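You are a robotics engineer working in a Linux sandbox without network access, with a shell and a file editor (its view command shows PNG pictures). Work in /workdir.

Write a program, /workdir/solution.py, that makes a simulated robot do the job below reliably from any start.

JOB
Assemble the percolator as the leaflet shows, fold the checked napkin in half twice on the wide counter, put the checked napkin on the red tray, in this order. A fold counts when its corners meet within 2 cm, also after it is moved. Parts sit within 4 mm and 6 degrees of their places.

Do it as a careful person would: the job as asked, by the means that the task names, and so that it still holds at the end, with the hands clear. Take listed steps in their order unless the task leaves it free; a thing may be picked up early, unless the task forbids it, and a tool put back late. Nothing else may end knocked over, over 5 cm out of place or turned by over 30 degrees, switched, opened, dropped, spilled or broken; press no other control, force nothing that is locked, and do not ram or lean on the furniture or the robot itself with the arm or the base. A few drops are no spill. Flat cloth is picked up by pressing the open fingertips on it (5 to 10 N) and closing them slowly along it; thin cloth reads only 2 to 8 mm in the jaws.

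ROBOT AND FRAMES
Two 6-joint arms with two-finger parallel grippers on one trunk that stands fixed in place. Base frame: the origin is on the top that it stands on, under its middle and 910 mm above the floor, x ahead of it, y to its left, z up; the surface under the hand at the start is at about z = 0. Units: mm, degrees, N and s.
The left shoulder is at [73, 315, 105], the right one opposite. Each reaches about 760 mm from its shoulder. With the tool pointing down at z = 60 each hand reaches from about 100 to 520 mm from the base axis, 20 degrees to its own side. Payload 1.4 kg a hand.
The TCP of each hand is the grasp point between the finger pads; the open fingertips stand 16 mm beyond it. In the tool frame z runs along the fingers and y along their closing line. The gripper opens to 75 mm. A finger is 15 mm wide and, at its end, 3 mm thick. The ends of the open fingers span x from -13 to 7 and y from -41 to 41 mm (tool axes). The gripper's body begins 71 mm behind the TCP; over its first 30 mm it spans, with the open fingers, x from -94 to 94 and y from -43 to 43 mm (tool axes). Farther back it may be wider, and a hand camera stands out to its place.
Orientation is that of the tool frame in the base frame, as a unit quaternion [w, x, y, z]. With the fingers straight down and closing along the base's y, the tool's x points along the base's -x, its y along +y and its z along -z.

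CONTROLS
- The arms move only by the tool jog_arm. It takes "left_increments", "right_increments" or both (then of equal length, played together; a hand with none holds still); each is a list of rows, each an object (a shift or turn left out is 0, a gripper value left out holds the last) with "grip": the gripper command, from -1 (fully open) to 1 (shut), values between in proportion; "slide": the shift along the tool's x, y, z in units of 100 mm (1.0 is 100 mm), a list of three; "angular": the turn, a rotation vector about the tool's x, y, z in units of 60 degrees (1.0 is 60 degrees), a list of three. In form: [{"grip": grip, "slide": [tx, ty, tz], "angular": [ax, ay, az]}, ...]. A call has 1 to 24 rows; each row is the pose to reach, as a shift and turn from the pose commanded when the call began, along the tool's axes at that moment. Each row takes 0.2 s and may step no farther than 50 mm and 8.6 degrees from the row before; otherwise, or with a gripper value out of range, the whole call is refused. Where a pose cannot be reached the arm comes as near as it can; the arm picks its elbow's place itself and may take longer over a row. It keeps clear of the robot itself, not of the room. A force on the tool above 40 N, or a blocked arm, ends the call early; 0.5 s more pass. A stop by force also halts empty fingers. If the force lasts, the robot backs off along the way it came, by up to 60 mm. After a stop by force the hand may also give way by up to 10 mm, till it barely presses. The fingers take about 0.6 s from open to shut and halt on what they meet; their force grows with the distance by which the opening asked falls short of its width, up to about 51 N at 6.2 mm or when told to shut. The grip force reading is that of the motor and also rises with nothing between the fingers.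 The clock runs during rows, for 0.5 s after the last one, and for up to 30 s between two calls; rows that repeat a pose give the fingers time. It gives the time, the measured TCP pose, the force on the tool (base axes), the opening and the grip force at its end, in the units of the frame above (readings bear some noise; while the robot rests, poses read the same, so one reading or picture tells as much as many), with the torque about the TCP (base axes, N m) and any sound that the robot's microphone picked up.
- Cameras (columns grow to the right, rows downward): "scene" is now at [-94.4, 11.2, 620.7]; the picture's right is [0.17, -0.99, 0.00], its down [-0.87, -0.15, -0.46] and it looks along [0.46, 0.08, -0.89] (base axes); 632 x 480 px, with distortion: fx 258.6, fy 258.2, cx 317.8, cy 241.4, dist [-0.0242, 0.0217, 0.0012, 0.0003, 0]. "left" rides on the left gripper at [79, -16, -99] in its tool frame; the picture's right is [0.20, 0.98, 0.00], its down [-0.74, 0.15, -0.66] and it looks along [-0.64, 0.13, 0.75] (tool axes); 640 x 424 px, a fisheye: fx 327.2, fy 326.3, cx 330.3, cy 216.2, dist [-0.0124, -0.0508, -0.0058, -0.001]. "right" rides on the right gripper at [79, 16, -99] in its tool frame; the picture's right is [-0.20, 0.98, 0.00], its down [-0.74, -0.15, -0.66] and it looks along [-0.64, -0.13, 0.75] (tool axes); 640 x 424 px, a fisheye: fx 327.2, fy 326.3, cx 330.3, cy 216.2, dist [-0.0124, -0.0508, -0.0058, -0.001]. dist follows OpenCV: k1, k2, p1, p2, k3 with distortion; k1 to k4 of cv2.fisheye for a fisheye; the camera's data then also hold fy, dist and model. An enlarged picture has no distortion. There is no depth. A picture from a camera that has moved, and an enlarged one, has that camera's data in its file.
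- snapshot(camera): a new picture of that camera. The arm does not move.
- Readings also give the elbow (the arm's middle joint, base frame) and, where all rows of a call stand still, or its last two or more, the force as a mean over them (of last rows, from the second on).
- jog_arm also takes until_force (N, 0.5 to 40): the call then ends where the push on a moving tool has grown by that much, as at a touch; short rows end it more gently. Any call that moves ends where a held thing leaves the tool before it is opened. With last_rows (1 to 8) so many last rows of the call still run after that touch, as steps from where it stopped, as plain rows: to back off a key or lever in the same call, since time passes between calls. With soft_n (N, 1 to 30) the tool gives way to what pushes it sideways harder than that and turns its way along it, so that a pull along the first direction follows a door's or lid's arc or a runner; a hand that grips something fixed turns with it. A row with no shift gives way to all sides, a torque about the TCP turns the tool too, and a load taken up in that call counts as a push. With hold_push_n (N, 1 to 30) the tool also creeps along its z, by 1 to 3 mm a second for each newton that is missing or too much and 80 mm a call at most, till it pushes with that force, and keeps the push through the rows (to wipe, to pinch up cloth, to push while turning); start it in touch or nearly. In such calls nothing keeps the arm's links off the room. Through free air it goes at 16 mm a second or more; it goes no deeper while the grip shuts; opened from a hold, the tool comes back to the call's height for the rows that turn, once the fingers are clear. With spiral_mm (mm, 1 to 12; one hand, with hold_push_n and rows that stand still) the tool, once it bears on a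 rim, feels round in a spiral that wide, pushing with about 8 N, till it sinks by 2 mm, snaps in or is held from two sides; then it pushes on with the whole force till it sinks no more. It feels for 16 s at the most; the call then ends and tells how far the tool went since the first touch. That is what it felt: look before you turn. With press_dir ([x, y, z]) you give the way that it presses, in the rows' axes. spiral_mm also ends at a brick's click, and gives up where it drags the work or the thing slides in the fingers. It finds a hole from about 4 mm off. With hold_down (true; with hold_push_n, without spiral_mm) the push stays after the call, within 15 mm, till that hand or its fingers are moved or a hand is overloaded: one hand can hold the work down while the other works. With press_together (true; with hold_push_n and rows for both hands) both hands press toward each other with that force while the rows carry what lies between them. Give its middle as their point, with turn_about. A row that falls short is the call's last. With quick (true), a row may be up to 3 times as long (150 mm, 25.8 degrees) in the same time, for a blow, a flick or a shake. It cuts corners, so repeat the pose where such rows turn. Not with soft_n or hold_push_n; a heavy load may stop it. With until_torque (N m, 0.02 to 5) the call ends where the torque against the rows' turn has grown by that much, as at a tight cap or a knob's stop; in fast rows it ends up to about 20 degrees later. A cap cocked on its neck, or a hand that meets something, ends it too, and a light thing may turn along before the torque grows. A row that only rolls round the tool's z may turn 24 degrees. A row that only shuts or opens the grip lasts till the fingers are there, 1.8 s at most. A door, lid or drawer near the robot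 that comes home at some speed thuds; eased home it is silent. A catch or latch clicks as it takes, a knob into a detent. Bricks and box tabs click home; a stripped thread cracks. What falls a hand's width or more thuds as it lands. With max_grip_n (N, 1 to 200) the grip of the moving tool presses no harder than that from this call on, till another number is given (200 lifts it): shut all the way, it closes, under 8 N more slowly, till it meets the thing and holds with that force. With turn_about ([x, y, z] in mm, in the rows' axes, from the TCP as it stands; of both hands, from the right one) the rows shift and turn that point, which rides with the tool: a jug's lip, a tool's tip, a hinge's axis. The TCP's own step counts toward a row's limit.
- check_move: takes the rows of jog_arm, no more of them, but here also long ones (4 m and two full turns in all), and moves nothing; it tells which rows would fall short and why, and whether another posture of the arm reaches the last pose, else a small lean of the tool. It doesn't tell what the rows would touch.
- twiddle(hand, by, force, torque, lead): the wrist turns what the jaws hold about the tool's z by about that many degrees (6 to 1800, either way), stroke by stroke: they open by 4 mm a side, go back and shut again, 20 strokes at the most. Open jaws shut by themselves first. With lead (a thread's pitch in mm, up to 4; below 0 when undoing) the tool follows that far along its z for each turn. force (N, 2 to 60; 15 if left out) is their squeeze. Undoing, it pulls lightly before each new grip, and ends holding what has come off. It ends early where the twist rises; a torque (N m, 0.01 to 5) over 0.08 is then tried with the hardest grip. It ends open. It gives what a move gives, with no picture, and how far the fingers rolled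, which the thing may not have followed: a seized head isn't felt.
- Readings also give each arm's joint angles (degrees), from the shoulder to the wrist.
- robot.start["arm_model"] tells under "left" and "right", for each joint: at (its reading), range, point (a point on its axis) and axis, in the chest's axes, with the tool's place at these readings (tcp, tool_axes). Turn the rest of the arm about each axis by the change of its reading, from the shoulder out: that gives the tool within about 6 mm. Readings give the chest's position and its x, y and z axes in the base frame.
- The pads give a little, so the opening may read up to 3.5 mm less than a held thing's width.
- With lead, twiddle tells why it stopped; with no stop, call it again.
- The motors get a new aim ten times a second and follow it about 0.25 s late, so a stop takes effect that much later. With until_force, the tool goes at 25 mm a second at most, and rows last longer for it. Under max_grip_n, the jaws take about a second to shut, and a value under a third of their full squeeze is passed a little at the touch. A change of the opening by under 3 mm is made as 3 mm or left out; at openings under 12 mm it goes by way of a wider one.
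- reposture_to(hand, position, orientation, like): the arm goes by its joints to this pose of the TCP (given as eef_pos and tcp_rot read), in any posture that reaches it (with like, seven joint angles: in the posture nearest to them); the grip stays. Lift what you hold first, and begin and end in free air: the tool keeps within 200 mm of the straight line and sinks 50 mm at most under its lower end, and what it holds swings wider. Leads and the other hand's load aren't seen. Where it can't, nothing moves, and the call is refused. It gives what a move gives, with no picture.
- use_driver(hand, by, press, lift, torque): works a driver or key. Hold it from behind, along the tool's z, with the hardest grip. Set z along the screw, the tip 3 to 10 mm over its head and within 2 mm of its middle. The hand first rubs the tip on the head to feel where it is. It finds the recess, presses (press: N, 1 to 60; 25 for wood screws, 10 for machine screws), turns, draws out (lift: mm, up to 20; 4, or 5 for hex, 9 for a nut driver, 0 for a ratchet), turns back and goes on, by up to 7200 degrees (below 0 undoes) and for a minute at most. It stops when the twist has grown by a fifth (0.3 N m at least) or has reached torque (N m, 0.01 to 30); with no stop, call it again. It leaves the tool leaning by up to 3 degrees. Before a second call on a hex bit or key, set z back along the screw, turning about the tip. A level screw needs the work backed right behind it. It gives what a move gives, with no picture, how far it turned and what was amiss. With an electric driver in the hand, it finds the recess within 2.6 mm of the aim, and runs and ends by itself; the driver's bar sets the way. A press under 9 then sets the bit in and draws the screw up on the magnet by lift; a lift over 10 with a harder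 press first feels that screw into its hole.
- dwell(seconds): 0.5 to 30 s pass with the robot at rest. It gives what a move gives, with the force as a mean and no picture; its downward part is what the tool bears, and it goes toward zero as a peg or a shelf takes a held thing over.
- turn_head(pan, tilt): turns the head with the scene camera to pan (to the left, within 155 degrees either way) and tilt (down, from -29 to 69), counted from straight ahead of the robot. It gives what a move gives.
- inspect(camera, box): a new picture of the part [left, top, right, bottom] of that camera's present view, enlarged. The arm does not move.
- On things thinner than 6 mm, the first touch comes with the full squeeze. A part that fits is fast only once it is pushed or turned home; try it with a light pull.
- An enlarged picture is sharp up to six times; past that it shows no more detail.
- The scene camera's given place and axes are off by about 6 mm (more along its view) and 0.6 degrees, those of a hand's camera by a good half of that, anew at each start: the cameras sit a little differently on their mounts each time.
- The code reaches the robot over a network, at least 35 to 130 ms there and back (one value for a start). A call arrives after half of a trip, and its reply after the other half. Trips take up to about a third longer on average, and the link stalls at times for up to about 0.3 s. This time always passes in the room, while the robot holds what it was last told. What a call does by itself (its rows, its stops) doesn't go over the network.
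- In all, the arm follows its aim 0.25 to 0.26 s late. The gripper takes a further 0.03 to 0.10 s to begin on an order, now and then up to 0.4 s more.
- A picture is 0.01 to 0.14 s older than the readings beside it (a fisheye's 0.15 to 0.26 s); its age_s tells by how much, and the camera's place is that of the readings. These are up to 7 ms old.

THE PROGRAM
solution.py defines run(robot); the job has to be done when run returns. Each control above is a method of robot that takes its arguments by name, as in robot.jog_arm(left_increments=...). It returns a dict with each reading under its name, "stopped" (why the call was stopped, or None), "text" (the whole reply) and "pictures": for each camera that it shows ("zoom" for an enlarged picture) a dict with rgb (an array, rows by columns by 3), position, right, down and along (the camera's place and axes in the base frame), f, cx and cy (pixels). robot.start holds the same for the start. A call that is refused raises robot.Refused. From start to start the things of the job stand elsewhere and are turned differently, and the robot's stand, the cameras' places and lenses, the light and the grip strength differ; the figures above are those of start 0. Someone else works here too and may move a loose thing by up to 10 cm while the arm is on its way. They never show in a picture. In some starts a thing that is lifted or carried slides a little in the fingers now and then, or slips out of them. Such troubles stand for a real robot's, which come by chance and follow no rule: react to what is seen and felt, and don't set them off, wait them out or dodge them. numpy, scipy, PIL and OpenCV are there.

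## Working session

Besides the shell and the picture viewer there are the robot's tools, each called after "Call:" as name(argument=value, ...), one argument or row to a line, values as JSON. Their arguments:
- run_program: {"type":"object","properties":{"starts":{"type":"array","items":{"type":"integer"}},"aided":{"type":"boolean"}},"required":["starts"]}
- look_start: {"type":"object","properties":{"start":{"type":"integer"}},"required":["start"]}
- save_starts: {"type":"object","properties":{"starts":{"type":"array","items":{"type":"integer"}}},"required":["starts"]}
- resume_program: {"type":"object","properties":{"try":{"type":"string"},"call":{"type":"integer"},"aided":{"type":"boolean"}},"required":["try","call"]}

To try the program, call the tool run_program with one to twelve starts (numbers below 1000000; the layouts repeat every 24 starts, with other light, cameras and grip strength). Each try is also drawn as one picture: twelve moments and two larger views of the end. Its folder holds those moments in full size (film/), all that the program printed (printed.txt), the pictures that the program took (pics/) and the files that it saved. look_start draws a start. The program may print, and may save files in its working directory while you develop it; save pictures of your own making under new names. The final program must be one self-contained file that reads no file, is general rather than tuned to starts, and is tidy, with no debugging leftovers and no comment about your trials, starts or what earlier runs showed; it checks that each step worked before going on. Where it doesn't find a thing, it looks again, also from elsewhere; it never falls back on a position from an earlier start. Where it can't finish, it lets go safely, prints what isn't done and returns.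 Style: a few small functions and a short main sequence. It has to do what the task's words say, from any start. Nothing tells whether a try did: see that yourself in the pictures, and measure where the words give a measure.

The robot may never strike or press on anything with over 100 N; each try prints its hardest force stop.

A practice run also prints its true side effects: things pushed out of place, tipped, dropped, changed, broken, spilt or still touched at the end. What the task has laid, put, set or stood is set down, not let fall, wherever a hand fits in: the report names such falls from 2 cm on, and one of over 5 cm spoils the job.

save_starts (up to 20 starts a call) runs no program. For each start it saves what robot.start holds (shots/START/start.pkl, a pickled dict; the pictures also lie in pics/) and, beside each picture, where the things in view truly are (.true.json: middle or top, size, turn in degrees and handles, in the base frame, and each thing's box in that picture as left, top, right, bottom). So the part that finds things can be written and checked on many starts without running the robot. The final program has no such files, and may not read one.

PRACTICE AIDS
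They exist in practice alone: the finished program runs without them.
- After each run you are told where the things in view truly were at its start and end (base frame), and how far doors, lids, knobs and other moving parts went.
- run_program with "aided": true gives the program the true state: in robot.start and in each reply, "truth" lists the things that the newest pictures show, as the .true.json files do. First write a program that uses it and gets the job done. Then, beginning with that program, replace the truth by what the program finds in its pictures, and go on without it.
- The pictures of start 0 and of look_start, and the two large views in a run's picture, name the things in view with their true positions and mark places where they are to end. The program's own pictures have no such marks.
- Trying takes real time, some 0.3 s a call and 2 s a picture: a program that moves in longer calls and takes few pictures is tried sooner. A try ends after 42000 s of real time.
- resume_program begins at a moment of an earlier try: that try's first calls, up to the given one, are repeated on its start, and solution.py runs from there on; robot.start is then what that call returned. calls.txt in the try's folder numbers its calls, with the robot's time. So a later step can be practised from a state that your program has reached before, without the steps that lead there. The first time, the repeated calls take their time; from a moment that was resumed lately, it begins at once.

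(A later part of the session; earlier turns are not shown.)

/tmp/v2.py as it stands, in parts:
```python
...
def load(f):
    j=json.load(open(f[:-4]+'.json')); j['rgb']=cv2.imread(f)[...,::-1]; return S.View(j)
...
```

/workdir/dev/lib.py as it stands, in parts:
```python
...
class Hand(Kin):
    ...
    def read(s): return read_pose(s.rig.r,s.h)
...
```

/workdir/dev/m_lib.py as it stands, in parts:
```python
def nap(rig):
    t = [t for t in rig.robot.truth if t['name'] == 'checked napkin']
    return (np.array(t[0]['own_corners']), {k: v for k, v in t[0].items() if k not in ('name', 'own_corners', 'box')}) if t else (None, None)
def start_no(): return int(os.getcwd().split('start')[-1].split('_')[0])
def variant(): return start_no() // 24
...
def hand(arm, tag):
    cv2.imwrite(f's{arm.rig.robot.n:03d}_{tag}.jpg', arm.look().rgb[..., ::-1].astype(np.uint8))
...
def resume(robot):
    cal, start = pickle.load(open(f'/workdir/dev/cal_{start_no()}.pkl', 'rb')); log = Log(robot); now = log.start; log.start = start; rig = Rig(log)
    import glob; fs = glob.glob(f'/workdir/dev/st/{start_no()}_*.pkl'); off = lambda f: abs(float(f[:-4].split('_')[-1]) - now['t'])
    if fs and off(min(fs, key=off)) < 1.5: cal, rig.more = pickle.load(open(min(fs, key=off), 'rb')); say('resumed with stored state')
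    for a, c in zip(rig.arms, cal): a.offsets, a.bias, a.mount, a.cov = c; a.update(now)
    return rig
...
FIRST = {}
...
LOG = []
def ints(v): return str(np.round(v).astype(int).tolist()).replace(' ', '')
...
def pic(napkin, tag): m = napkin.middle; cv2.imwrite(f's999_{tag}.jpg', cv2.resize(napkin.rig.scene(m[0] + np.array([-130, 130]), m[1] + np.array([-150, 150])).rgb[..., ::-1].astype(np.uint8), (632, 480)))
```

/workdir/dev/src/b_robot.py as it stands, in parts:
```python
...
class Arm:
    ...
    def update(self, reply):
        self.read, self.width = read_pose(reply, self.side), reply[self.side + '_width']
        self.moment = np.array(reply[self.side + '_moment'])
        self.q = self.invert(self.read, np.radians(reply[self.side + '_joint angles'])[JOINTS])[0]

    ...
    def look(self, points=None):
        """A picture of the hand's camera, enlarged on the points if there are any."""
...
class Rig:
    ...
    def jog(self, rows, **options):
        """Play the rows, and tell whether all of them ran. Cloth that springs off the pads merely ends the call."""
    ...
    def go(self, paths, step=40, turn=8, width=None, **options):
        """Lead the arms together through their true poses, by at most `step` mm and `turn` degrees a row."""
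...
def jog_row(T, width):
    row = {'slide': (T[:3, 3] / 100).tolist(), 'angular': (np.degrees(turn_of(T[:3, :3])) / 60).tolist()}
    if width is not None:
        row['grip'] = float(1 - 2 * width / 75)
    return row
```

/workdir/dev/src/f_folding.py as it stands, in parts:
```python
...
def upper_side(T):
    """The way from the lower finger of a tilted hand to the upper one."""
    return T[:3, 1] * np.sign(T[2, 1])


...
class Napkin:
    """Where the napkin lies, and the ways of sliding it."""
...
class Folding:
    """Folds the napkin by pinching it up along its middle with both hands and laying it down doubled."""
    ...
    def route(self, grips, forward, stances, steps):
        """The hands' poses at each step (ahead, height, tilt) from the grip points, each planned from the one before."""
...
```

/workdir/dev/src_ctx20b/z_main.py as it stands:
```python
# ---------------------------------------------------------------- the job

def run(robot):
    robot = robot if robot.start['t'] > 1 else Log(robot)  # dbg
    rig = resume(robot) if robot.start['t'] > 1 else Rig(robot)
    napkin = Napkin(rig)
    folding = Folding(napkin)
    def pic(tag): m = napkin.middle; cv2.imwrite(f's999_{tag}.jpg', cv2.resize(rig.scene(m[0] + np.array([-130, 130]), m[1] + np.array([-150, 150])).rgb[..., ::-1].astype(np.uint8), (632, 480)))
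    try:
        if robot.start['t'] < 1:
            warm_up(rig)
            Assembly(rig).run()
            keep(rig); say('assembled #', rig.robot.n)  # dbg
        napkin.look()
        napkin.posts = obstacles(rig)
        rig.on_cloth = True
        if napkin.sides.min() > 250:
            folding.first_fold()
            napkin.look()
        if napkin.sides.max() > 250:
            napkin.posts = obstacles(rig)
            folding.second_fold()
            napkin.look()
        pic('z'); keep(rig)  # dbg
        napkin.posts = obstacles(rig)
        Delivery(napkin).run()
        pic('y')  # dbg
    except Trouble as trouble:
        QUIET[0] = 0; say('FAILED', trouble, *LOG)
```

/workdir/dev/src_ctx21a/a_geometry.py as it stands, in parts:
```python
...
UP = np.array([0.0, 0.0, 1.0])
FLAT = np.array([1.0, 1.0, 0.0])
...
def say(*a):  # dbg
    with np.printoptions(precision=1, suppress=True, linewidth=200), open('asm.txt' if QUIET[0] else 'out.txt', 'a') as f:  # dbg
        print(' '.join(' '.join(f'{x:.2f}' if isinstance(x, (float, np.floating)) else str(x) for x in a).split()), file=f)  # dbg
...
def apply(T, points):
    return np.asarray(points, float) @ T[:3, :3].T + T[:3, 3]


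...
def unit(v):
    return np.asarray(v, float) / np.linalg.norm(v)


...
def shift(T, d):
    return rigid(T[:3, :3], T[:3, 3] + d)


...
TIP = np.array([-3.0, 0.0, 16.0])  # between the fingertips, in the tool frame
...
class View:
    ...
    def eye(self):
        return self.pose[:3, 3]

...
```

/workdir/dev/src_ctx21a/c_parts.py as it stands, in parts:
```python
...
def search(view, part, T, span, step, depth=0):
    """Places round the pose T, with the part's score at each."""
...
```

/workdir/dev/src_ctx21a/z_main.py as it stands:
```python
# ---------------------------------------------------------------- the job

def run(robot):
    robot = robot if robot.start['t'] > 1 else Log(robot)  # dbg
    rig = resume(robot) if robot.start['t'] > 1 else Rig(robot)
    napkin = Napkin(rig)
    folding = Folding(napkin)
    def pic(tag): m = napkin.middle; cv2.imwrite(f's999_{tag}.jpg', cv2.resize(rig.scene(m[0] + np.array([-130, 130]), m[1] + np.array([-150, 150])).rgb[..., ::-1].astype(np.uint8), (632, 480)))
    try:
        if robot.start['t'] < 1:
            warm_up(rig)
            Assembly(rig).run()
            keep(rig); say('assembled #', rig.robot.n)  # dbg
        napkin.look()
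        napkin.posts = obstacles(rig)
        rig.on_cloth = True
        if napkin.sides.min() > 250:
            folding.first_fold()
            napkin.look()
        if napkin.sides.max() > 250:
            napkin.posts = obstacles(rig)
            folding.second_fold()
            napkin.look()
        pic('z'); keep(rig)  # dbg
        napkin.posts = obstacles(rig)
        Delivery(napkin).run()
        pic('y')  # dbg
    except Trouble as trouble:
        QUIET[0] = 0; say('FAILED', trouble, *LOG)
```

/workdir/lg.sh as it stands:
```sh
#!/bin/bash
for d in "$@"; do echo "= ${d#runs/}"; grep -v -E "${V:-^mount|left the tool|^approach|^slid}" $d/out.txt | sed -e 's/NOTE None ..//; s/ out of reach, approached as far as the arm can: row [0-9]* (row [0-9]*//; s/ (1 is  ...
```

```bash
cd /workdir && cat tags.py; cat lg2.sh; ls runs/157_start162 | head -60; cat runs/157_start162/out.txt
```

```text
import cv2,numpy as np,sys,glob
# tags.py "a b c:0 c:1" size dirs
tags=sys.argv[1].split(); S=int(sys.argv[2]); rows=[]
def g(im): return (255*(im/max(np.percentile(im,99),1)).clip(0,1)**.75).astype(np.uint8)
for d in sys.argv[3:]:
    ims=[]
    for t in tags:
        t,_,i=t.partition(':')
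        try: im=cv2.imread(sorted(glob.glob(f'{d}/s*_{t}.jpg'))[int(i or -1)])
        except: im=np.zeros((480,632,3),np.uint8)
        im=im if im.shape[0]==260 else im[60:400,130:498] if t=='look' else im[60:440,110:522] if im.shape[0]==480 else im[:,90:550]
        ims.append(cv2.resize(g(im),(S,S*12//13),interpolation=cv2.INTER_AREA))
    r=np.hstack(ims); cv2.putText(r,d[5:],(2,14),0,.5,(0,255,255),1)
    n=-(-len(tags)*S//1950); k=-(-len(tags)//n); r=np.hstack([r,np.zeros((r.shape[0],(k*n-len(tags))*S,3),np.uint8)]); rows+=np.split(r,n,1)
cv2.imwrite('pics/m.png',np.vstack(rows))
#!/bin/bash
V='^mount|left the tool|^approach|^touch|^lane|^slid|gaps z|^level|^pinch|^cal'"$X" ./lg.sh "$@" | sed -E 's/\.([] ])/\1/g; s/\[ /[/g'
asm.txt
calls.txt
f001_pot.jpg
f002_pump.jpg
f003_pump.jpg
f004_pump.jpg
f005_pump.jpg
f006_pot.jpg
f007_pump.jpg
f008_pot.jpg
f009_pump.jpg
f010_pot.jpg
f011_pump.jpg
f012_pot.jpg
f013_pump.jpg
f014_pot.jpg
f015_pot.jpg
f016_tip.jpg
f017_spri.jpg
f018_spri.jpg
f019_spri.jpg
f020_pot.jpg
f021_pot.jpg
f022_pot.jpg
f023_pot.jpg
f024_pot.jpg
f025_tip.jpg
f026_pot.jpg
f027_tip.jpg
f028_stra.jpg
f029_stra.jpg
f030_stra.jpg
f031_stra.jpg
f032_stra.jpg
f033_stra.jpg
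f034_stra.jpg
f035_pot.jpg
f036_stra.jpg
f037_pot.jpg
f038_stra.jpg
f039_pot.jpg
f040_pot.jpg
f041_tip.jpg
f042_stra.jpg
f043_spre.jpg
f044_spre.jpg
f045_spre.jpg
f046_spre.jpg
f047_pot.jpg
f048_spre.jpg
f049_pot.jpg
f050_spre.jpg
f051_pot.jpg
f052_pot.jpg
f053_spre.jpg
f054_lid.jpg
f055_lid.jpg
f056_lid.jpg
f057_lid.jpg
f058_pot.jpg
mount left [ 2.5 -1.1 -2.7] 0.23
ASM [ 0.6 -1.5 4. 0. ] [ 1.6 -2.5 48. 0. ] [ 0.6 -2.5 64. 0. ] [ 0.6 -2.5 100. 0. ] [ 0.6 -0.5 109. 0. ] 212.40
assembled # 179
look [ 372. -247.] 9 [342. 342.] gaps z 3 # 180
arr 372 -247 9 17 > 372 -261 8 18
stances [10. -1. 0.] [ 0. -1. 0.] 16.30
mount right [-3.5 -0.5 2.2] 0.23
touch left 1.10
touch right -0.07
level [10 16 -9 0 -14 0] [0 0]
pinch 2.40 1.90
touch left 0.37
touch right 1.77
look [ 341. -237.] 2 [162. 341.] gaps 12 14 [[-8,-11],[1,-12]] z 17 # 220
look [ 341. -237.] 2 [162. 341.] gaps 12 14 [[-8,-11],[1,-12]] z 17 # 221
arr 341 -237 92 -21 > 295 -200 0 21
approach right [ 340.6 -236.7] 382.34 0 62.00
touch right -0.89
slid [-44. 40. -97.] 17
look [ 296. -196.] -3 [341. 162.] gaps 11 13 [[-10,7],[-11,-2]] z 18 # 263
arr 296 -196 -3 18 > 295 -200 0 21
touch right 1.30
scrape r [5,1,(-23,12),(-24,22)] 2.40 46 [[-6,-3,11],[3,-3,15]]
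touch left 2.25
scrape l [3,-3,(-35,3),(-61,34)] 1.90 41
held [[28,21,26],[30,15,18],[331,-13,0],[339,-12,0]] [27 29 23] [ 32 130 23] # 312
lay 264:243/127 256:28=-2,-6
down [[192,1,23],[190,-4,15],[209,1,0],[219,2,0]] [191 3 15] # 333
look [ 334. -182.] -12 [157. 169.] gaps 56 53 9 10 58 53 [[-5,26],[14,-26],[3,-25],[-12,25]] z 40 # 338
look [ 334. -181.] -13 [155. 169.] gaps 56 53 9 10 58 53 [[-5,26],[14,-26],[4,-25],[-13,25]] z 40 # 339
look [ 334. -181.] -12 [156. 168.] gaps 56 53 9 10 58 53 [[-5,26],[14,-26],[3,-25],[-13,25]] z 40 # 342
lane [ 334. -181. -12.] [250. -80. 36.] 73.51
approach right [ 333.9 -181.3] 300 0 62.00
cal r [ 6. -8. -1. -0. 0. -0.] 0.55 0.99
touch right -0.45
slid [-89. 97. 48.] 13
look [246. -84.] 35 [149. 170.] gaps 53 49 13 10 61 56 [[-6,20],[15,-25],[5,-24],[-14,28]] z 37 # 379
lane [246. -84. 35.] [250. 0. 36.] 54.29
approach left [246.1 -83.8] 30 0 37.15
touch left -0.83
slid [ 5. 84. 1.] 15
look [243. 10.] 39 [151. 169.] gaps 57 54 7 10 61 56 [[-7,25],[16,-26],[6,-26],[-14,26]] z 30 # 416
approach left [235.4 104.6] 263.86 1 38.62
cal l [ 5. -5. 1. -0. -0. -0.] 0.54 0.99
touch left -0.74
squeezed 6.70
look [306. 310.] 32 [157. 161.] gaps 46 41 14 13 56 50 [[-4,17],[14,-22],[2,-21],[-13,26]] z 39 # 435
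tidy -14.50
```

```bash
cd /workdir && ls runs/157_start162 | grep '^s' | tr '\n' ' '; python3 tags.py "d:0 d:1 e z look:-1" 330 runs/157_start162 runs/157_start164 runs/157_start156 runs/157_start166; cat dev/m_lib.py | head -150
```

```text
s004_look.jpg s180_look.jpg s202_o.jpg s203_o.jpg s217_e.jpg s220_look.jpg s221_look.jpg s263_look.jpg s278_a.jpg s280_b.jpg s285_c.jpg s304_A.jpg s306_B.jpg s311_C.jpg s314_L.jpg s319_L.jpg s327_R.jpg s331_d.jpg s332_d.jpg s335_e.jpg s338_look.jpg s339_look.jpg s342_look.jpg s379_look.jpg s416_look.jpg s423_g.jpg s426_g.jpg s431_g.jpg s435_look.jpg s999_y.jpg s999_z.jpg solution.py def nap(rig):
    t = [t for t in rig.robot.truth if t['name'] == 'checked napkin']
    return (np.array(t[0]['own_corners']), {k: v for k, v in t[0].items() if k not in ('name', 'own_corners', 'box')}) if t else (None, None)
def start_no(): return int(os.getcwd().split('start')[-1].split('_')[0])
def variant(): return start_no() // 24
def shot(rig, tag, full=False):
    v = rig.scene((110, 600), (-460, 60)); C, t = nap(rig)
    if tag != 'x': cv2.imwrite(f's{rig.robot.n:03d}_{tag}.jpg', cv2.resize(v.rgb[..., ::-1].astype(np.uint8), (632, 480)))
    if C is not None and tag == 'look': say(tag, str(C.astype(int).tolist()).replace(' ', ''), norm(C - np.roll(C, -1, 0)).round(), norm(C[:2] - C[2:]).round(), 'z', t['top_z'], '#', rig.robot.n)
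    return v
def hand(arm, tag):
    cv2.imwrite(f's{arm.rig.robot.n:03d}_{tag}.jpg', arm.look().rgb[..., ::-1].astype(np.uint8))
def keep(rig, *more):
    pickle.dump(([(a.offsets, a.bias, a.mount, a.cov) for a in rig.arms], dict(rig.robot.start)), open(f'/workdir/dev/cal_{start_no()}.pkl', 'wb'))
    if more: pickle.dump(more[1:], open(f'/workdir/dev/{more[0]}_{start_no()}.pkl', 'wb'))
    pickle.dump(([(a.offsets, a.bias, a.mount, a.cov) for a in rig.arms], more), open(f'/workdir/dev/st/{start_no()}_{rig.robot.t:.1f}.pkl', 'wb'))
def resume(robot):
    cal, start = pickle.load(open(f'/workdir/dev/cal_{start_no()}.pkl', 'rb')); log = Log(robot); now = log.start; log.start = start; rig = Rig(log)
    import glob; fs = glob.glob(f'/workdir/dev/st/{start_no()}_*.pkl'); off = lambda f: abs(float(f[:-4].split('_')[-1]) - now['t'])
    if fs and off(min(fs, key=off)) < 1.5: cal, rig.more = pickle.load(open(min(fs, key=off), 'rb')); say('resumed with stored state')
    for a, c in zip(rig.arms, cal): a.offsets, a.bias, a.mount, a.cov = c; a.update(now)
    return rig
def close(arm, tag):
    v = arm.look(apply(arm.pose, lattice((-30, 50), (-60, 60), (-10, 20)))); cv2.imwrite(f's{arm.rig.robot.n:03d}_{tag}.jpg', cv2.resize(v.rgb[..., ::-1].astype(np.uint8), (632, 480)))
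def run_no(): return int(os.path.basename(os.getcwd().split('_start')[0]))
def report(N):
    C, t = nap(N.rig)
    if C is None: say('look', N.middle[:2].round(), N.sides.round(), '#', N.rig.robot.n); return
    D = norm(C[:, None] - C); f = N.forward; rel = (C - C.mean(0)) @ np.c_[f, np.cross(UP, f)]
    say('look', N.middle[:2].round(), round(heading(f)), N.sides.round(), 'gaps', *[round(d) for d in D[np.triu_indices(4, 1)] if d < 200], str(rel.round().astype(int).tolist()).replace(' ', '') if D.max() < 200 else str(np.round((C[np.argsort(C[:, 2])[::-1]][[0]] * 0 + C[[2, 3] if D[1, 2] < 200 else [1, 3]] - C[[1, 0] if D[1, 2] < 200 else [0, 2]]) @ np.c_[f, np.cross(UP, f)]).astype(int).tolist()).replace(' ', '') * int(np.sort(D[0])[1] < 200), 'z', round(t['top_z']), '#', N.rig.robot.n)
    return C
def setup(robot):
    global LID
    rig = Rig(Log(robot)); warm_up(rig); napkin = Napkin(rig); napkin.look()
    LID, keepit = POT, LID; napkin.posts = obstacles(rig); LID = keepit
    return rig, napkin
def quiet(f, *a):
    QUIET[0] = 1
    try: return f(*a)
    finally: QUIET[0] = 0
def tent(N):
    rig = N.rig; [hand(a, 't') for a in rig.arms]; C = nap(rig)[0]
    if C is None or N.C is None: return
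    second = N.sides[1] < 250; pairs = [(rig.right, 3, 2), (rig.right, 0, 1)] if second else [(rig.right, 1, 2), (rig.left, 0, 3)]
    say('tent', *[f'{norm(C[j] - a.tip):.0f}-{norm(C[i] - a.tip):.0f}' for a, i, j in pairs], 'z', *[round(a.tip[2]) for a in rig.arms], '#', rig.robot.n)
def laid(N):
    rig = N.rig; close(rig.right, 'q'); C = nap(rig)[0]
    if C is not None and N.sides[1] < 250: say('laid', C.mean(0)[:2].round(), str((C - C.mean(0))[:, :2].round().astype(int).tolist()).replace(' ', ''), *[a.tip.round() for a in rig.arms])
def hung(N):
    rig = N.rig
    if N.sides[1] > 250: return
    hand(rig.right, 'h'); C = nap(rig)[0]
    if C is not None: say('hung', str((C - rig.right.tip).round().astype(int).tolist()).replace(' ', ''), round(rig.left.tip[2]))
def posts(rig):
    global LID
    if start_no() in (3, 29, 42): return obstacles(rig)
    LID, keepit = POT, LID; p = obstacles(rig); LID = keepit; return p

def rel(N, tag, *pts):
    rig = N.rig; C = nap(rig)[0]
    if C is None or N.C is None: return
    f = N.forward; M = np.c_[-f, np.cross(UP, f), UP]
    say(tag, str(((C[[0, 3, 1, 2]] - N.C[0]) @ M).round().astype(int).tolist()).replace(' ', ''), *[((p - N.corners[2]) @ M).round().astype(int) for p in pts], '#', rig.robot.n)
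FIRST = {}
def lengths(N, lying, f):
    rig = N.rig; m = np.mean(list(lying.values()), 0) + f * 85; v = rig.scene(m[0] + np.array([-130, 130]), m[1] + np.array([-150, 150]))
    cv2.imwrite(f's{rig.robot.n:03d}_l.jpg', cv2.resize(v.rgb[..., ::-1].astype(np.uint8), (632, 480)))
    N.rim = silhouette(layers(v, plane(m - 150, m + 150, 1, 1))); left = np.cross(UP, f)
    say('len', *[round((N.edge(m + left * a.sign * 50, f) - p) @ f) for a, p in lying.items()], round((N.edge(m, f) - N.edge(m, -f)) @ f))
LOG = []

def ints(v): return str(np.round(v).astype(int).tolist()).replace(' ', '')
def mapped(N): return nap(N.rig)[0] + FIRST['map']
def in_tool(N):
    FIRST['tool'] = apply(inv(N.rig.right.pose), mapped(N)[[0, 3]]); return FIRST['tool']
def track(N, p):
    rig = N.rig
    for arm in rig.arms:
        v = arm.look(); im = np.ascontiguousarray(v.rgb[..., ::-1].astype(np.uint8))
        cv2.circle(im, tuple(int(u) for u in v.pixels(p)), 4, (0, 0, 255), -1)
        cv2.imwrite(f's{rig.robot.n:03d}_{arm.side[0].upper()}.jpg', im)
    if rig.robot.truth:
        C = mapped(N); say('trk', ints(rig.right.tip), 'D', ints(apply(inv(rig.right.pose), C[0])), 'N', ints(C[2][:2]), 'err', ints((p - C[2])[:2]))
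def lengths(N, p):
    rig = N.rig; f = N.forward; left = np.cross(UP, f); m = p + f * 85 + left * 80; v = rig.scene(m[0] + np.array([-130, 130]), m[1] + np.array([-150, 150]))
    cv2.imwrite(f's{rig.robot.n:03d}_l.jpg', cv2.resize(v.rgb[..., ::-1].astype(np.uint8), (632, 480)))
    rim = silhouette(layers(v, plane(m - 150, m + 150, 1, 1)), 0.1) - p
    say('len', *[round(max(rim[np.abs(rim @ left - y) < 22] @ f, default=0)) for y in (22, 80, 140)])

def warp(F, v, crease, ex):
    f = F.forward; l = np.cross(UP, f); N = F.corner; u = np.arange(230, -30, -1.); w = np.arange(215, -45, -1.); arm = F.rig.right
    im = np.ascontiguousarray(np.nan_to_num(v.top_down(N + u[:, None, None] * f + w[None, :, None] * l + UP * 2))[..., ::-1].astype(np.uint8))
    for p in (N, *[c for c in crease if np.isfinite(c).all()]): cv2.circle(im, (int(215 - (p - N) @ l), int(230 - (p - N) @ f)), 3, (0, 0, 255), -1)
    t = f'{N[0]:.0f}:{(arm.tip - N) @ f:.0f}' + (f'={ex[0]:.0f},{ex[1]:.0f}' if arm.tip[2] < 40 else f'/{arm.tip[2]:.0f}'); cv2.putText(im, t, (2, 250), 0, .55, (255, 255, 255), 1)
    if not 140 < (arm.tip - N) @ f < 175: LOG.append(t)
    cv2.imwrite(f's{F.rig.robot.n:03d}_{"R" if arm.tip[2] < 40 else "L"}.jpg', im)
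def pic(napkin, tag): m = napkin.middle; cv2.imwrite(f's999_{tag}.jpg', cv2.resize(napkin.rig.scene(m[0] + np.array([-130, 130]), m[1] + np.array([-150, 150])).rgb[..., ::-1].astype(np.uint8), (632, 480)))
```

View /workdir/pics/m.png

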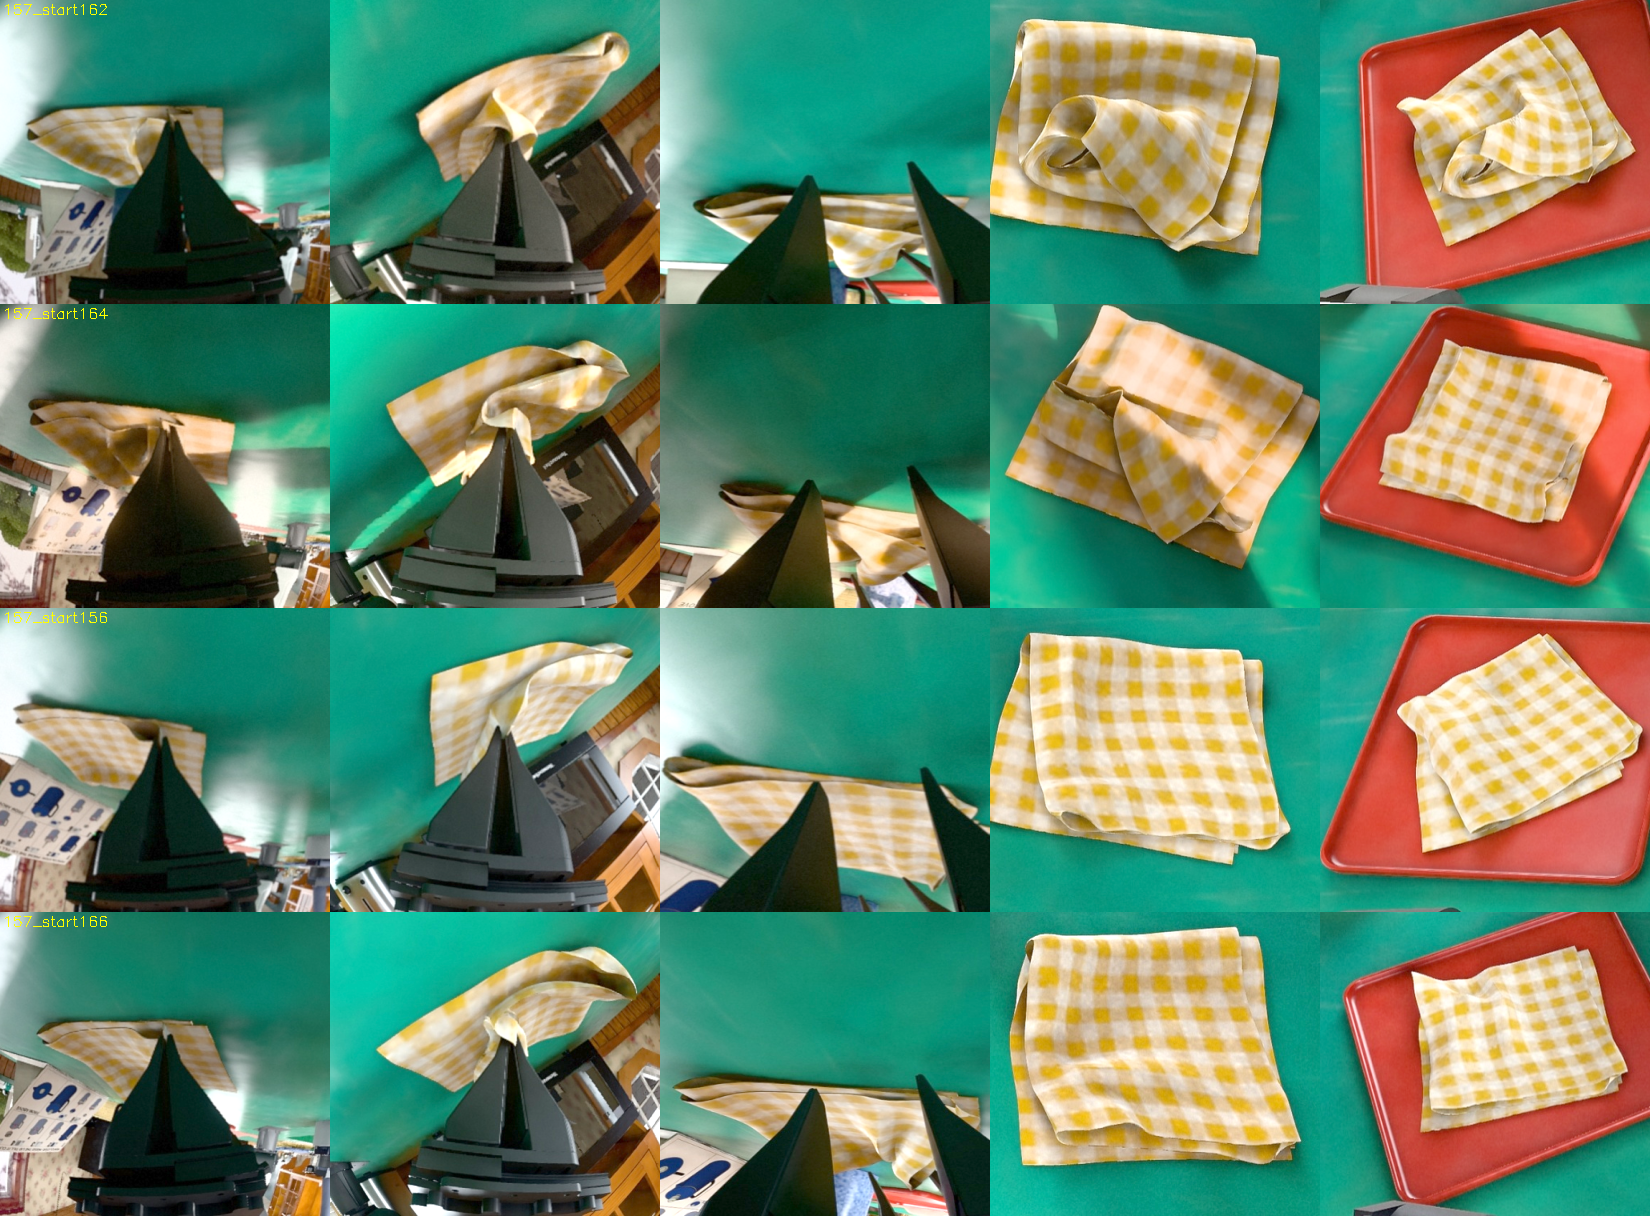

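```bash
cd /workdir && ls dev/*.py | tr '\n' ' '; echo; cat > rel.py <<'E'
import sys,re,ast,numpy as np
for d in sys.argv[1:]:
    try: L=open(d+'/out.txt').read().split('\n')
    except: continue
    i=[k for k,l in enumerate(L) if l.startswith('down')]
    if not i: continue
    i=i[-1]; C=np.array(ast.literal_eval(L[i].split()[1])); lay=L[i-1][4:]
    nx=[l for l in L[i:] if l.startswith('look')][0]
    m=re.search(r'(\[\[.*\]\])',nx)
    sr=[l for l in L if l.startswith('scrape r')][-1].split()[3:]; sl=[l for l in L if l.startswith('scrape l')][-1].split()[3:5]
    print(d[5:],'pre',str((C[:,:2]-C[3,:2])[:3].tolist()).replace(' ',''),'post',end=' ')
    if m:
        P=np.array(ast.literal_eval(m.group(1)))
        if len(P)==4: P=P[[0,3,1,2]]*[-1,1]; print(str((P-P[3])[:3].tolist()).replace(' ',''),end=' ')
    print(*sr,'|',*sl,'|',lay[-28:])
E
python3 rel.py runs/143_* runs/157_*
```

```text
dev/asm.py dev/base.py dev/build.py dev/calls.py dev/cam.py dev/dims.py dev/ed.py dev/errs.py dev/f_hem.py dev/fing.py dev/handview.py dev/kin.py dev/lanes.py dev/layouts.py dev/lib.py dev/m_asm.py dev/m_c1.py dev/m_c2.py dev/m_f1.py dev/m_f2.py dev/m_k1.py dev/m_k10.py dev/m_k11.py dev/m_k12.py dev/m_k13.py dev/m_k14.py dev/m_k15.py dev/m_k16.py dev/m_k17.py dev/m_k18.py dev/m_k19.py dev/m_k2.py dev/m_k20.py dev/m_k21.py dev/m_k22.py dev/m_k23.py dev/m_k24.py dev/m_k25.py dev/m_k26.py dev/m_k28.py dev/m_k29.py dev/m_k3.py dev/m_k30.py dev/m_k31.py dev/m_k32.py dev/m_k33.py dev/m_k34.py dev/m_k35.py dev/m_k36.py dev/m_k37.py dev/m_k4.py dev/m_k5.py dev/m_k6.py dev/m_k7.py dev/m_k8.py dev/m_k9.py dev/m_lib.py dev/m_p1.py dev/m_t.py dev/off.py dev/ov.py dev/parts.py dev/play.py dev/pnp.py dev/pnp2.py dev/reg.py dev/rig.py dev/rings.py dev/rooms.py dev/t1.py dev/t10.py dev/t11.py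 dev/t12.py dev/t2.py dev/t3.py dev/t4.py dev/t5.py dev/t6.py dev/t7.py dev/t8.py dev/t9.py dev/tune.py dev/tune2.py dev/variant.py 
143_start144 pre [[-12,27],[-13,14],[-9,-1]] post [[-5,13],[-6,12],[-9,-1]] 1.40 48 [[-7,-2,16],[4,-2,9]] | 1.80 36 | 0,2 283:240/137 284:21=10,-4
143_start145 pre [[-60,9],[-60,-7],[-8,1]] post [[-136,-3],[-128,-6],[-8,-2]] 2.00 43 [[-5,-3,0],[7,-3,-11]] | 2.00 37 | 12 283:249/94 269:68=-65,-33
143_start146 pre [[-16,7],[-17,5],[-10,2]] post [[7,37],[-3,12],[-11,3]] 2.30 39 [[-3,-2,6],[0,-2,7]] | 1.60 34 | 279:240/134 274:24=1,-12
143_start147 pre [[-11,16],[-10,9],[-7,-8]] post [[-1,-1],[4,6],[-6,-9]] 1.70 50 [[-7,-2,13],[-3,-2,9]] | 1.40 46 | 10,8 278:239/135 275:21=6,-1
143_start148 pre [[-56,21],[-53,11],[-13,2]] post [[-33,10],[-34,6],[-13,0]] 2.10 45 [[-2,3,19],[3,3,8]] | 1.80 38 | -204 339:191/89 330:69=73,83
143_start149 pre [[-32,4],[-30,2],[-10,-6]] post [[-20,29],[0,29],[-8,-6]] 2.10 47 [[3,-3,-2],[2,-2,-6]] | 2.00 42 | 12 316:214/109 315:41=-5,-10
143_start150 pre [[-26,8],[-29,6],[-6,-1]] post [[-14,68],[-19,70],[-7,-2]] 2.20 47 [[-3,-3,2],[1,-3,7]] | 2.00 45 | ,-17 290:236/117 283:33=1,10
143_start151 pre [[-5,15],[-4,8],[-4,-5]] post [[3,1],[4,9],[-4,-5]] 1.50 48 [[-6,-2,15],[-2,-2,10]] | 1.50 35 | =11,9 295:236/143 290:13=5,3
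143_start152 pre [[-31,11],[-32,7],[-10,11]] post [[-15,5],[-19,2],[-6,13]] 1.90 46 [[-8,-3,11],[-4,-2,10]] | 1.90 44 | 279:241/129 261:33=0,-8
143_start153 pre [[-28,4],[-21,4],[-8,0]] post [[-7,2],[23,23],[-8,0]] 1.90 43 [[2,-2,10],[-3,-1,3]] | 1.90 48 | -8 278:243/121 284:23=-6,-11
143_start154 pre [[-18,15],[-17,7],[-6,-4]] post [[-8,6],[-2,14],[-6,-4]] 1.90 48 [[-4,-1,11],[2,-1,7]] | 2.20 46 | 266:242/130 267:21=5,6
143_start155 pre [[-22,23],[-21,17],[-7,-6]] post [[-14,7],[-9,11],[-6,-6]] 1.50 41 [[-9,-3,13],[-4,-2,8]] | 1.80 46 | 262:251/130 258:28=8,10
157_start156 pre [[-21,0],[-23,-1],[-9,-6]] post [[-28,-29],[-26,-28],[-10,-3]] 2.30 50 [[-5,-1,9],[-2,-3,12]] | 2.20 46 | 263:247/128 253:32=7,11
157_start157 pre [[-34,-11],[-43,-12],[-9,-7]] post [[-21,-19],[-26,-24],[-9,-6]] 2.30 43 [[-2,-3,0],[7,-3,14]] | 2.00 35 | 294:230/126 285:28=-4,-12
157_start158 pre [[-34,6],[-30,-4],[-6,-3]] post [[-24,-3],[-14,-6],[-6,-3]] 2.40 50 [[-4,-5,16],[1,-5,2]] | 2.10 30 | 257:237/125 250:33=-1,-8
157_start159 pre [[-27,8],[-28,5],[-7,-3]] post [[-19,0],[-16,-1],[-8,-3]] 1.90 51 [[-5,-3,11],[-1,-2,14]] | 1.90 41 | 272:238/127 264:33=2,8
157_start160 pre [[-15,-17],[-111,45],[1,-7]] post [[-7,-4],[-108,54],[0,-6]] 1.90 42 [[1,-4,5],[-24,0,7]] | 1.90 43 | 257:250/125 257:18=1,11
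157_start161 pre [[-22,4],[-20,-4],[-11,-4]] post [[-4,5],[7,8],[-11,-5]] 2.00 54 [[2,-1,3],[7,0,-5]] | 2.00 47 | 264:242/128 260:31=1,1
157_start162 pre [[-27,-1],[-29,-6],[-10,-1]] post [[8,51],[15,50],[-11,-1]] 2.40 46 [[-6,-3,11],[3,-3,15]] | 1.90 41 | 264:243/127 256:28=-2,-6
157_start163 pre [[-27,-7],[-24,-13],[-8,-8]] post [[-11,-24],[-4,-20],[-9,-8]] 2.20 51 [[-5,-3,1],[-4,-1,-7]] | 2.20 43 | 276:233/129 271:27=-0,-6
157_start164 pre [[-32,3],[-36,3],[-8,0]] post [[7,49],[-14,46],[-9,1]] 2.00 43 [[-3,-3,5],[1,-3,13]] | 2.00 46 | -13 284:136/122 284:34=-5,-5
157_start166 pre [[-18,-1],[-21,2],[-9,-2]] post [[-10,-5],[-8,8],[-9,-3]] 2.20 42 [[1,-3,4],[1,-3,14]] | 2.00 41 | 271:244/128 270:26=-2,-4
```

```bash
cd /workdir && python3 tags.py "R d:0 e z y" 380 runs/157_start157 runs/157_start158 runs/157_start159 runs/157_start163; tail -n 4 runs/157_start164/out.txt
```

```text
touch left 2.44
squeezed 2.00
look [404. 364.] 2 [174. 169.] gaps 17 14 31 4 34 34 [[-11,4],[-2,-10],[-5,-8],[18,14]] z 37 # 605
tidy -20.86
```

View /workdir/pics/m.png

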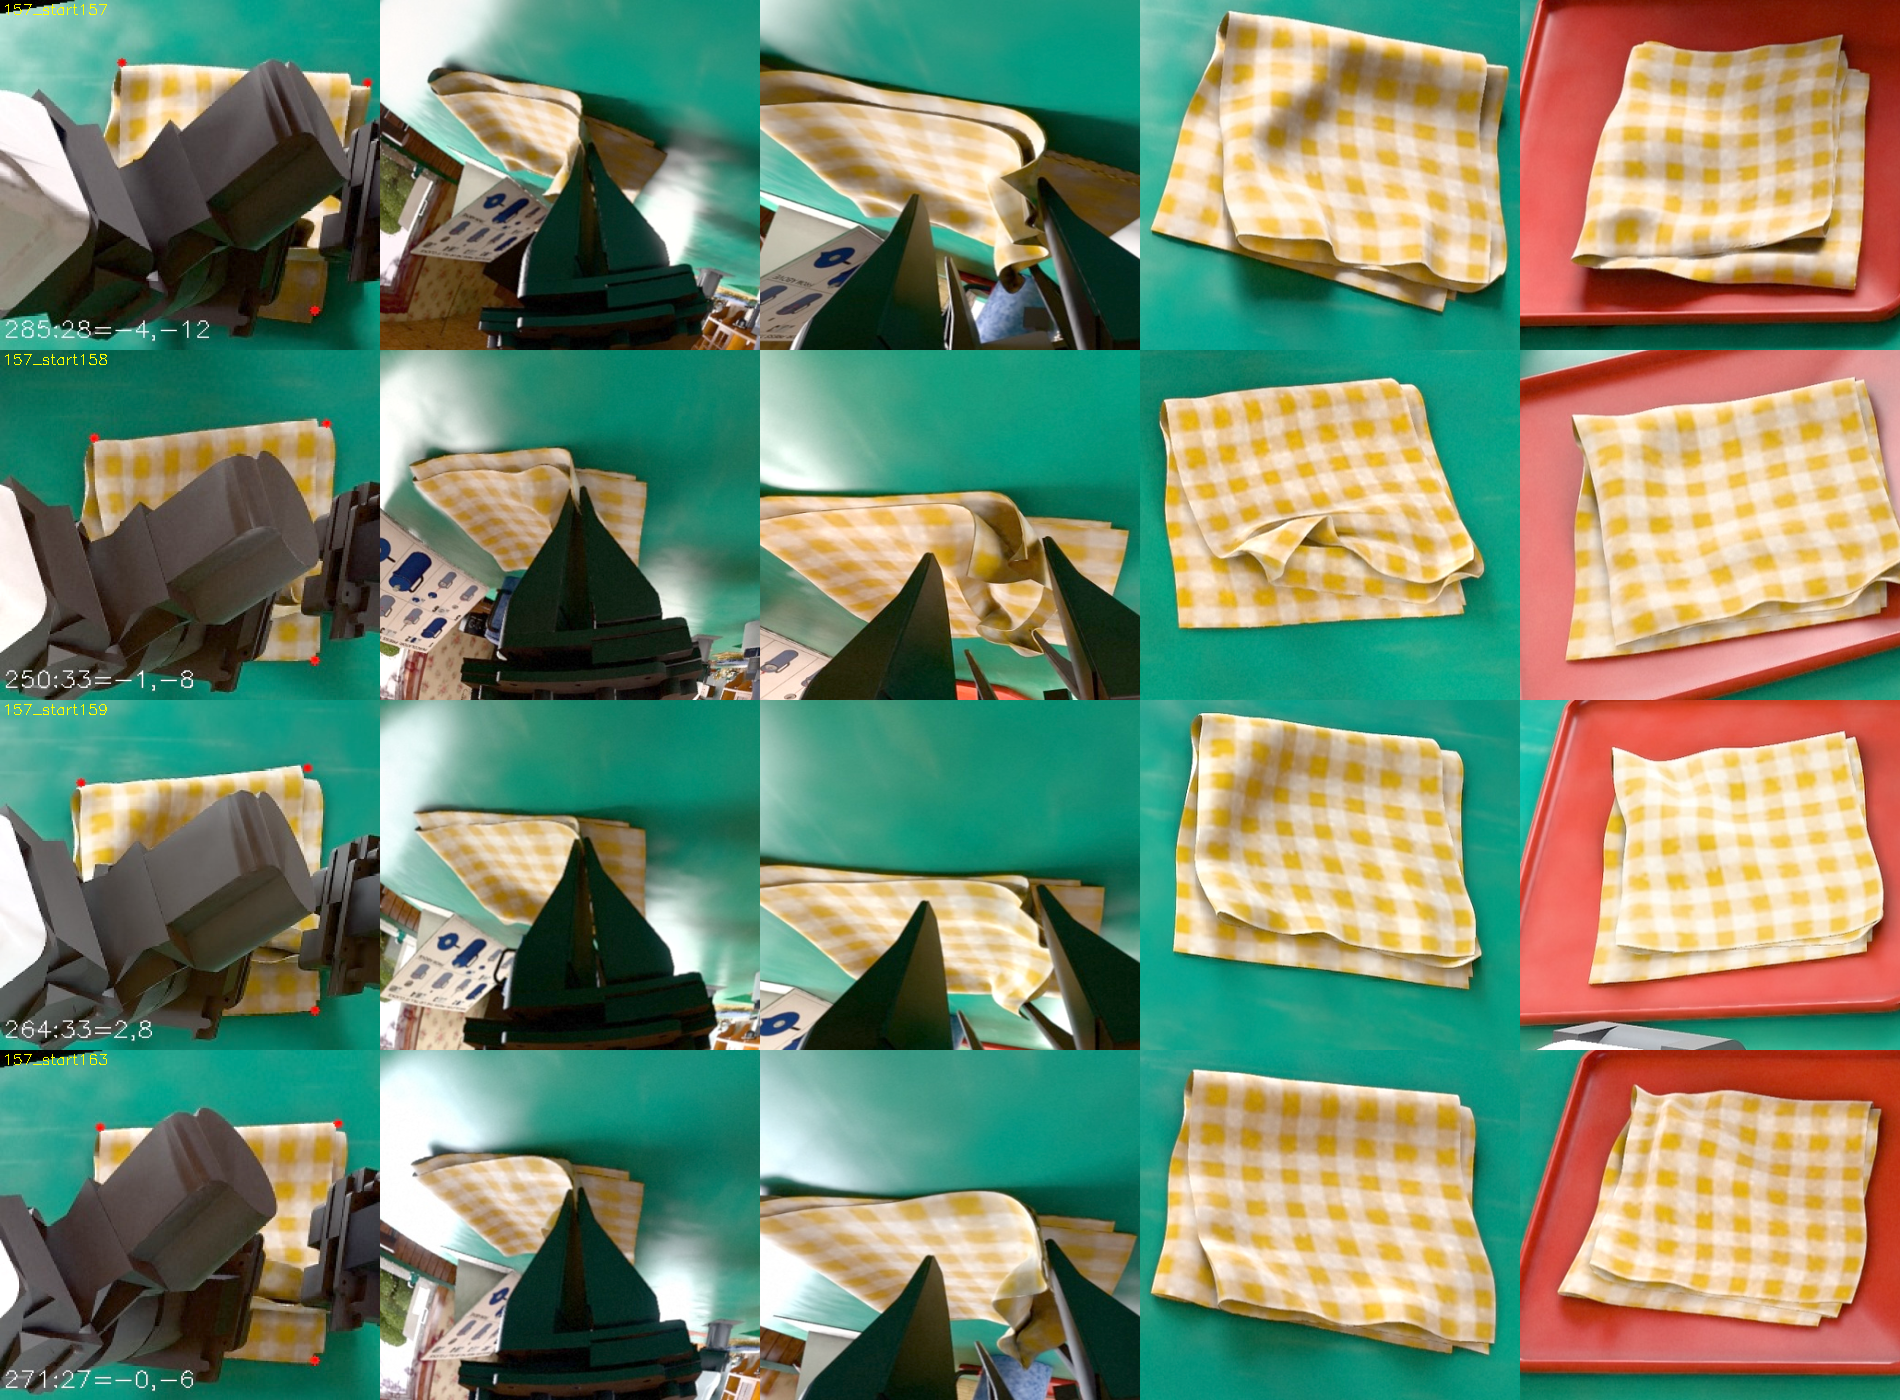

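```bash
cd /workdir && cat dev/m_k28.py; cat dev/m_k35.py; cat dev/build.py; cat dev/src/z_main.py; grep -h '^down\|^held' runs/157_start1{56,57,58,59,62,63,64}/out.txt; grep -n "def corner_seen" -A16 dev/src/e_cloth_vision.py
```

```text
def run(robot):
    rig = resume(robot); napkin = Napkin(rig); napkin.corners, napkin.C, napkin.posts, first, g = rig.more[1:] if hasattr(rig, 'more') else pickle.load(open(f'/workdir/dev/held_{start_no()}.pkl', 'rb')); FIRST.update(first)
    rig.on_cloth = True; F = Folding(napkin)
    def pic(tag): m = napkin.middle; cv2.imwrite(f's999_{tag}.jpg', cv2.resize(rig.scene(m[0] + np.array([-130, 130]), m[1] + np.array([-150, 150])).rgb[..., ::-1].astype(np.uint8), (632, 480)))
    try: Flip(F, dict(zip(rig.arms[::-1], g))).run(); napkin.look(); pic('z')
    except Trouble as t: say('FAILED', t, *LOG)
def run(robot):
    global BITE, SCRAPE
    exec(open('/workdir/dev/variant.py').read(), globals())
    rig = resume(robot); napkin = Napkin(rig); quiet(napkin.look); napkin.posts = obstacles(rig)
    rig.on_cloth = True; F = Folding(napkin); arms = rig.arms[::-1]
    def pic(tag): m = napkin.middle; cv2.imwrite(f's999_{tag}.jpg', cv2.resize(rig.scene(m[0] + np.array([-130, 130]), m[1] + np.array([-150, 150])).rgb[..., ::-1].astype(np.uint8), (632, 480)))
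    try:
        grips = {}
        for arm, corner in zip(arms, napkin.corners[2:]):
            grips[arm] = Corner(napkin, arm, corner).take(); BITE, SCRAPE = 38, 10
        rel(napkin, 'held', rig.right.tip, rig.left.tip); keep(rig, 'held', napkin.corners, napkin.C, napkin.posts, FIRST, list(grips.values()))
        Flip(F, grips).run(); napkin.look(); pic('z'); keep(rig)
    except Trouble as t: say('FAILED', t, *LOG)
import sys,glob,re
final='--final' in sys.argv; extra=[a for a in sys.argv[1:] if a.endswith('.py')]
files=sorted(glob.glob('/workdir/dev/src/[a-y]_*.py'))+([] if final else ['/workdir/dev/m_lib.py'])+(extra or ['/workdir/dev/src/z_main.py'])
s=''.join(open(f).read() for f in files)
if final: s=''.join(l for l in s.splitlines(True) if not l.rstrip().endswith('# dbg'))
open('/workdir/solution.py','w').write(s); compile(s,'solution.py','exec'); print(len(s.splitlines()),'lines')

import dis,builtins,types
g={}; exec(compile(s,'solution.py','exec'),g)
def walk(c):
    for i in dis.get_instructions(c):
        if i.opname=='LOAD_GLOBAL' and i.argval not in g and not hasattr(builtins,i.argval): print('UNDEFINED',i.argval,c.co_name); globals()['bad']=1
    for k in c.co_consts:
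        if isinstance(k,types.CodeType): walk(k)
bad=0; walk(compile(s,'solution.py','exec')); sys.exit(bad)
# ---------------------------------------------------------------- the job

def run(robot):
    rig = Rig(robot)
    rig = resume(robot) if robot.start['t'] > 1 else Rig(Log(robot))  # dbg
    assembly, napkin = Assembly(rig), Napkin(rig)
    folding, delivery = Folding(napkin), Delivery(napkin)
    steps = [('assemble the percolator', assembly.run),
             ('fold the napkin', lambda: attempt(folding.fold, 1, tries=4)),
             ('fold it again', lambda: attempt(folding.fold, 2, tries=4)),
             ('put it on the tray', lambda: attempt(delivery.run, tries=5))]
    steps = steps[robot.start['t'] > 1:]  # dbg
    try:
        while steps:
            steps[0][1]()
            steps.pop(0)
    except Trouble as trouble:
        QUIET[0] = 0; say('FAILED', trouble, *LOG)  # dbg
        print(f'Stopping, as {trouble}. Not done: {", ".join(name for name, _ in steps)}.')
        for way_out in (assembly.put_back, rig.withdraw, rig.park):
            with suppress(Trouble):
                way_out()
held [[28,19,27],[28,17,24],[327,-12,0],[336,-8,1]] [23 24 22] [ 27 131 29] # 371
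down [[206,2,22],[204,1,19],[218,-4,0],[227,2,1]] [198 0 15] # 391
held [[29,5,34],[29,4,18],[320,-11,-1],[332,-3,0]] [27 40 21] [ 20 145 23] # 394
down [[177,-15,29],[168,-16,15],[202,-11,-1],[211,-4,-1]] [170 16 15] # 409
held [[26,25,21],[29,14,30],[328,-6,0],[334,-3,1]] [27 29 21] [ 15 126 17] # 470
down [[179,13,15],[183,3,26],[207,4,0],[213,7,1]] [179 16 15] # 487
held [[27,18,26],[28,16,21],[334,-4,0],[342,0,1]] [24 22 21] [ 36 141 18] # 373
down [[187,-1,18],[186,-4,15],[207,-12,0],[214,-9,0]] [183 1 15] # 388
held [[28,21,26],[30,15,18],[331,-13,0],[339,-12,0]] [27 29 23] [ 32 130 23] # 312
down [[192,1,23],[190,-4,15],[209,1,0],[219,2,0]] [191 3 15] # 333
held [[29,13,33],[32,8,39],[327,-13,0],[336,-5,0]] [27 25 21] [ 30 126 15] # 339
down [[176,-10,31],[179,-16,36],[195,-11,0],[203,-3,0]] [171 -2 14] # 355
held [[32,15,30],[31,15,22],[333,-3,0],[342,-2,1]] [30 23 23] [ 38 134 23] # 422
down [[162,-6,21],[158,-6,14],[186,-9,0],[194,-9,1]] [159 -4 15] # 459
116:def corner_seen(arm, near, way, within):
117-    """Where the hand's camera shows the corner that is expected near that place, and at its height."""
118-    seen = layers(arm.look(), plane(near - 70, near + 70, near[2] + 1, 0.5))
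119-    corner = outermost(silhouette(seen, 0.1), way) + UP * near[2]
120-    if norm(corner - near) > within or np.mean((seen.shown & ~seen.cloth)[norm(seen.grid - corner - way * 4) < 8]) < 0.5:
121-        raise Trouble('the napkin is not where it was seen')
122-    return corner
123-
124-
125-MAST = np.array([40.0, 0.0, 0.0])
126-
127-
128-def obstacles(rig):
129-    """Posts (place, radius, top) that stand for the pot, its knob, handle and spout, the mast, the microwave and its handle."""
130-    pot, view = find_pot(rig, LID)
131-    ways = circle([0, 0, 0], 1, 72)
132-    ring = view.top_down(np.array([pot + r * ways + UP * z for r, z in ((55, 100), (65, 100), (75, 95), (75, 80))])) + 4
```

```bash
cd /workdir && cat >> dev/m_lib.py <<'E'
def where(rig, f, tag, arm=None):
    if len(tag) == 1: hand(arm or rig.right, tag)
    else: rig.right.look()
    C = nap(rig)[0]
    if C is None: return
    M = np.c_[-f, np.cross(UP, f), UP]; R = (C[[0, 3, 1]] - C[2]) @ M; FIRST.setdefault('N', C[2])
    say(' ', tag, ints(R[0]), ints(R[1]), ints(R[2, :2]), 'N', ints(((C[2] - FIRST['N']) @ M)[:2]))
E
cat > dev/m_k38.py <<'E'
def run(robot):
    exec(open('/workdir/dev/variant.py').read(), globals())
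    rig = resume(robot); napkin = Napkin(rig); napkin.corners, napkin.C, napkin.posts, first, g = pickle.load(open(f'/workdir/dev/held_{start_no()}.pkl', 'rb')); FIRST.update(first)
    rig.on_cloth = True; F = Folding(napkin)
    try: trial(rig, F, napkin.forward); napkin.look(); pic(napkin, 'z')
    except Trouble as t: say('FAILED', t, *LOG)
E
cat > dev/variant.py <<'E'
def trial(rig, F, forward):
    where(rig, forward, 'p')
    for arm in rig.arms:
        t0 = rig.right.tip, rig.left.tip
        rig.jog({arm: [jog_row(np.eye(4), 0)] * 3}, max_grip_n=3); where(rig, forward, 'p'); say(arm.width)
        rig.jog({arm: [jog_row(np.eye(4), 14)] * 3}, max_grip_n=200); where(rig, forward, 'p'); say(arm.width, ints(rig.right.tip - t0[0]), ints(rig.left.tip - t0[1]))
        opened = shift(arm.pose, 18 * upper_side(arm.pose))
        rig.go({arm: opened}, step=8, width=38); where(rig, forward, 'p')
        clear = {a: apply(opened, TIP) - 25 * unit(opened[:3, 2] * FLAT) if a is arm else a.tip + [0, 150 * a.sign, 50] for a in rig.arms}
        rig.go({arm: F.route(clear, forward, dict.fromkeys(rig.arms, (30, 0, 0)), [(0, 10, 45), (-10, 30, 45), (20, 145, 45)])[arm]}, step=15); where(rig, forward, 'p')
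E
python3 dev/build.py dev/m_k38.py
```

```text
1769 lines
UNDEFINED trial run
```

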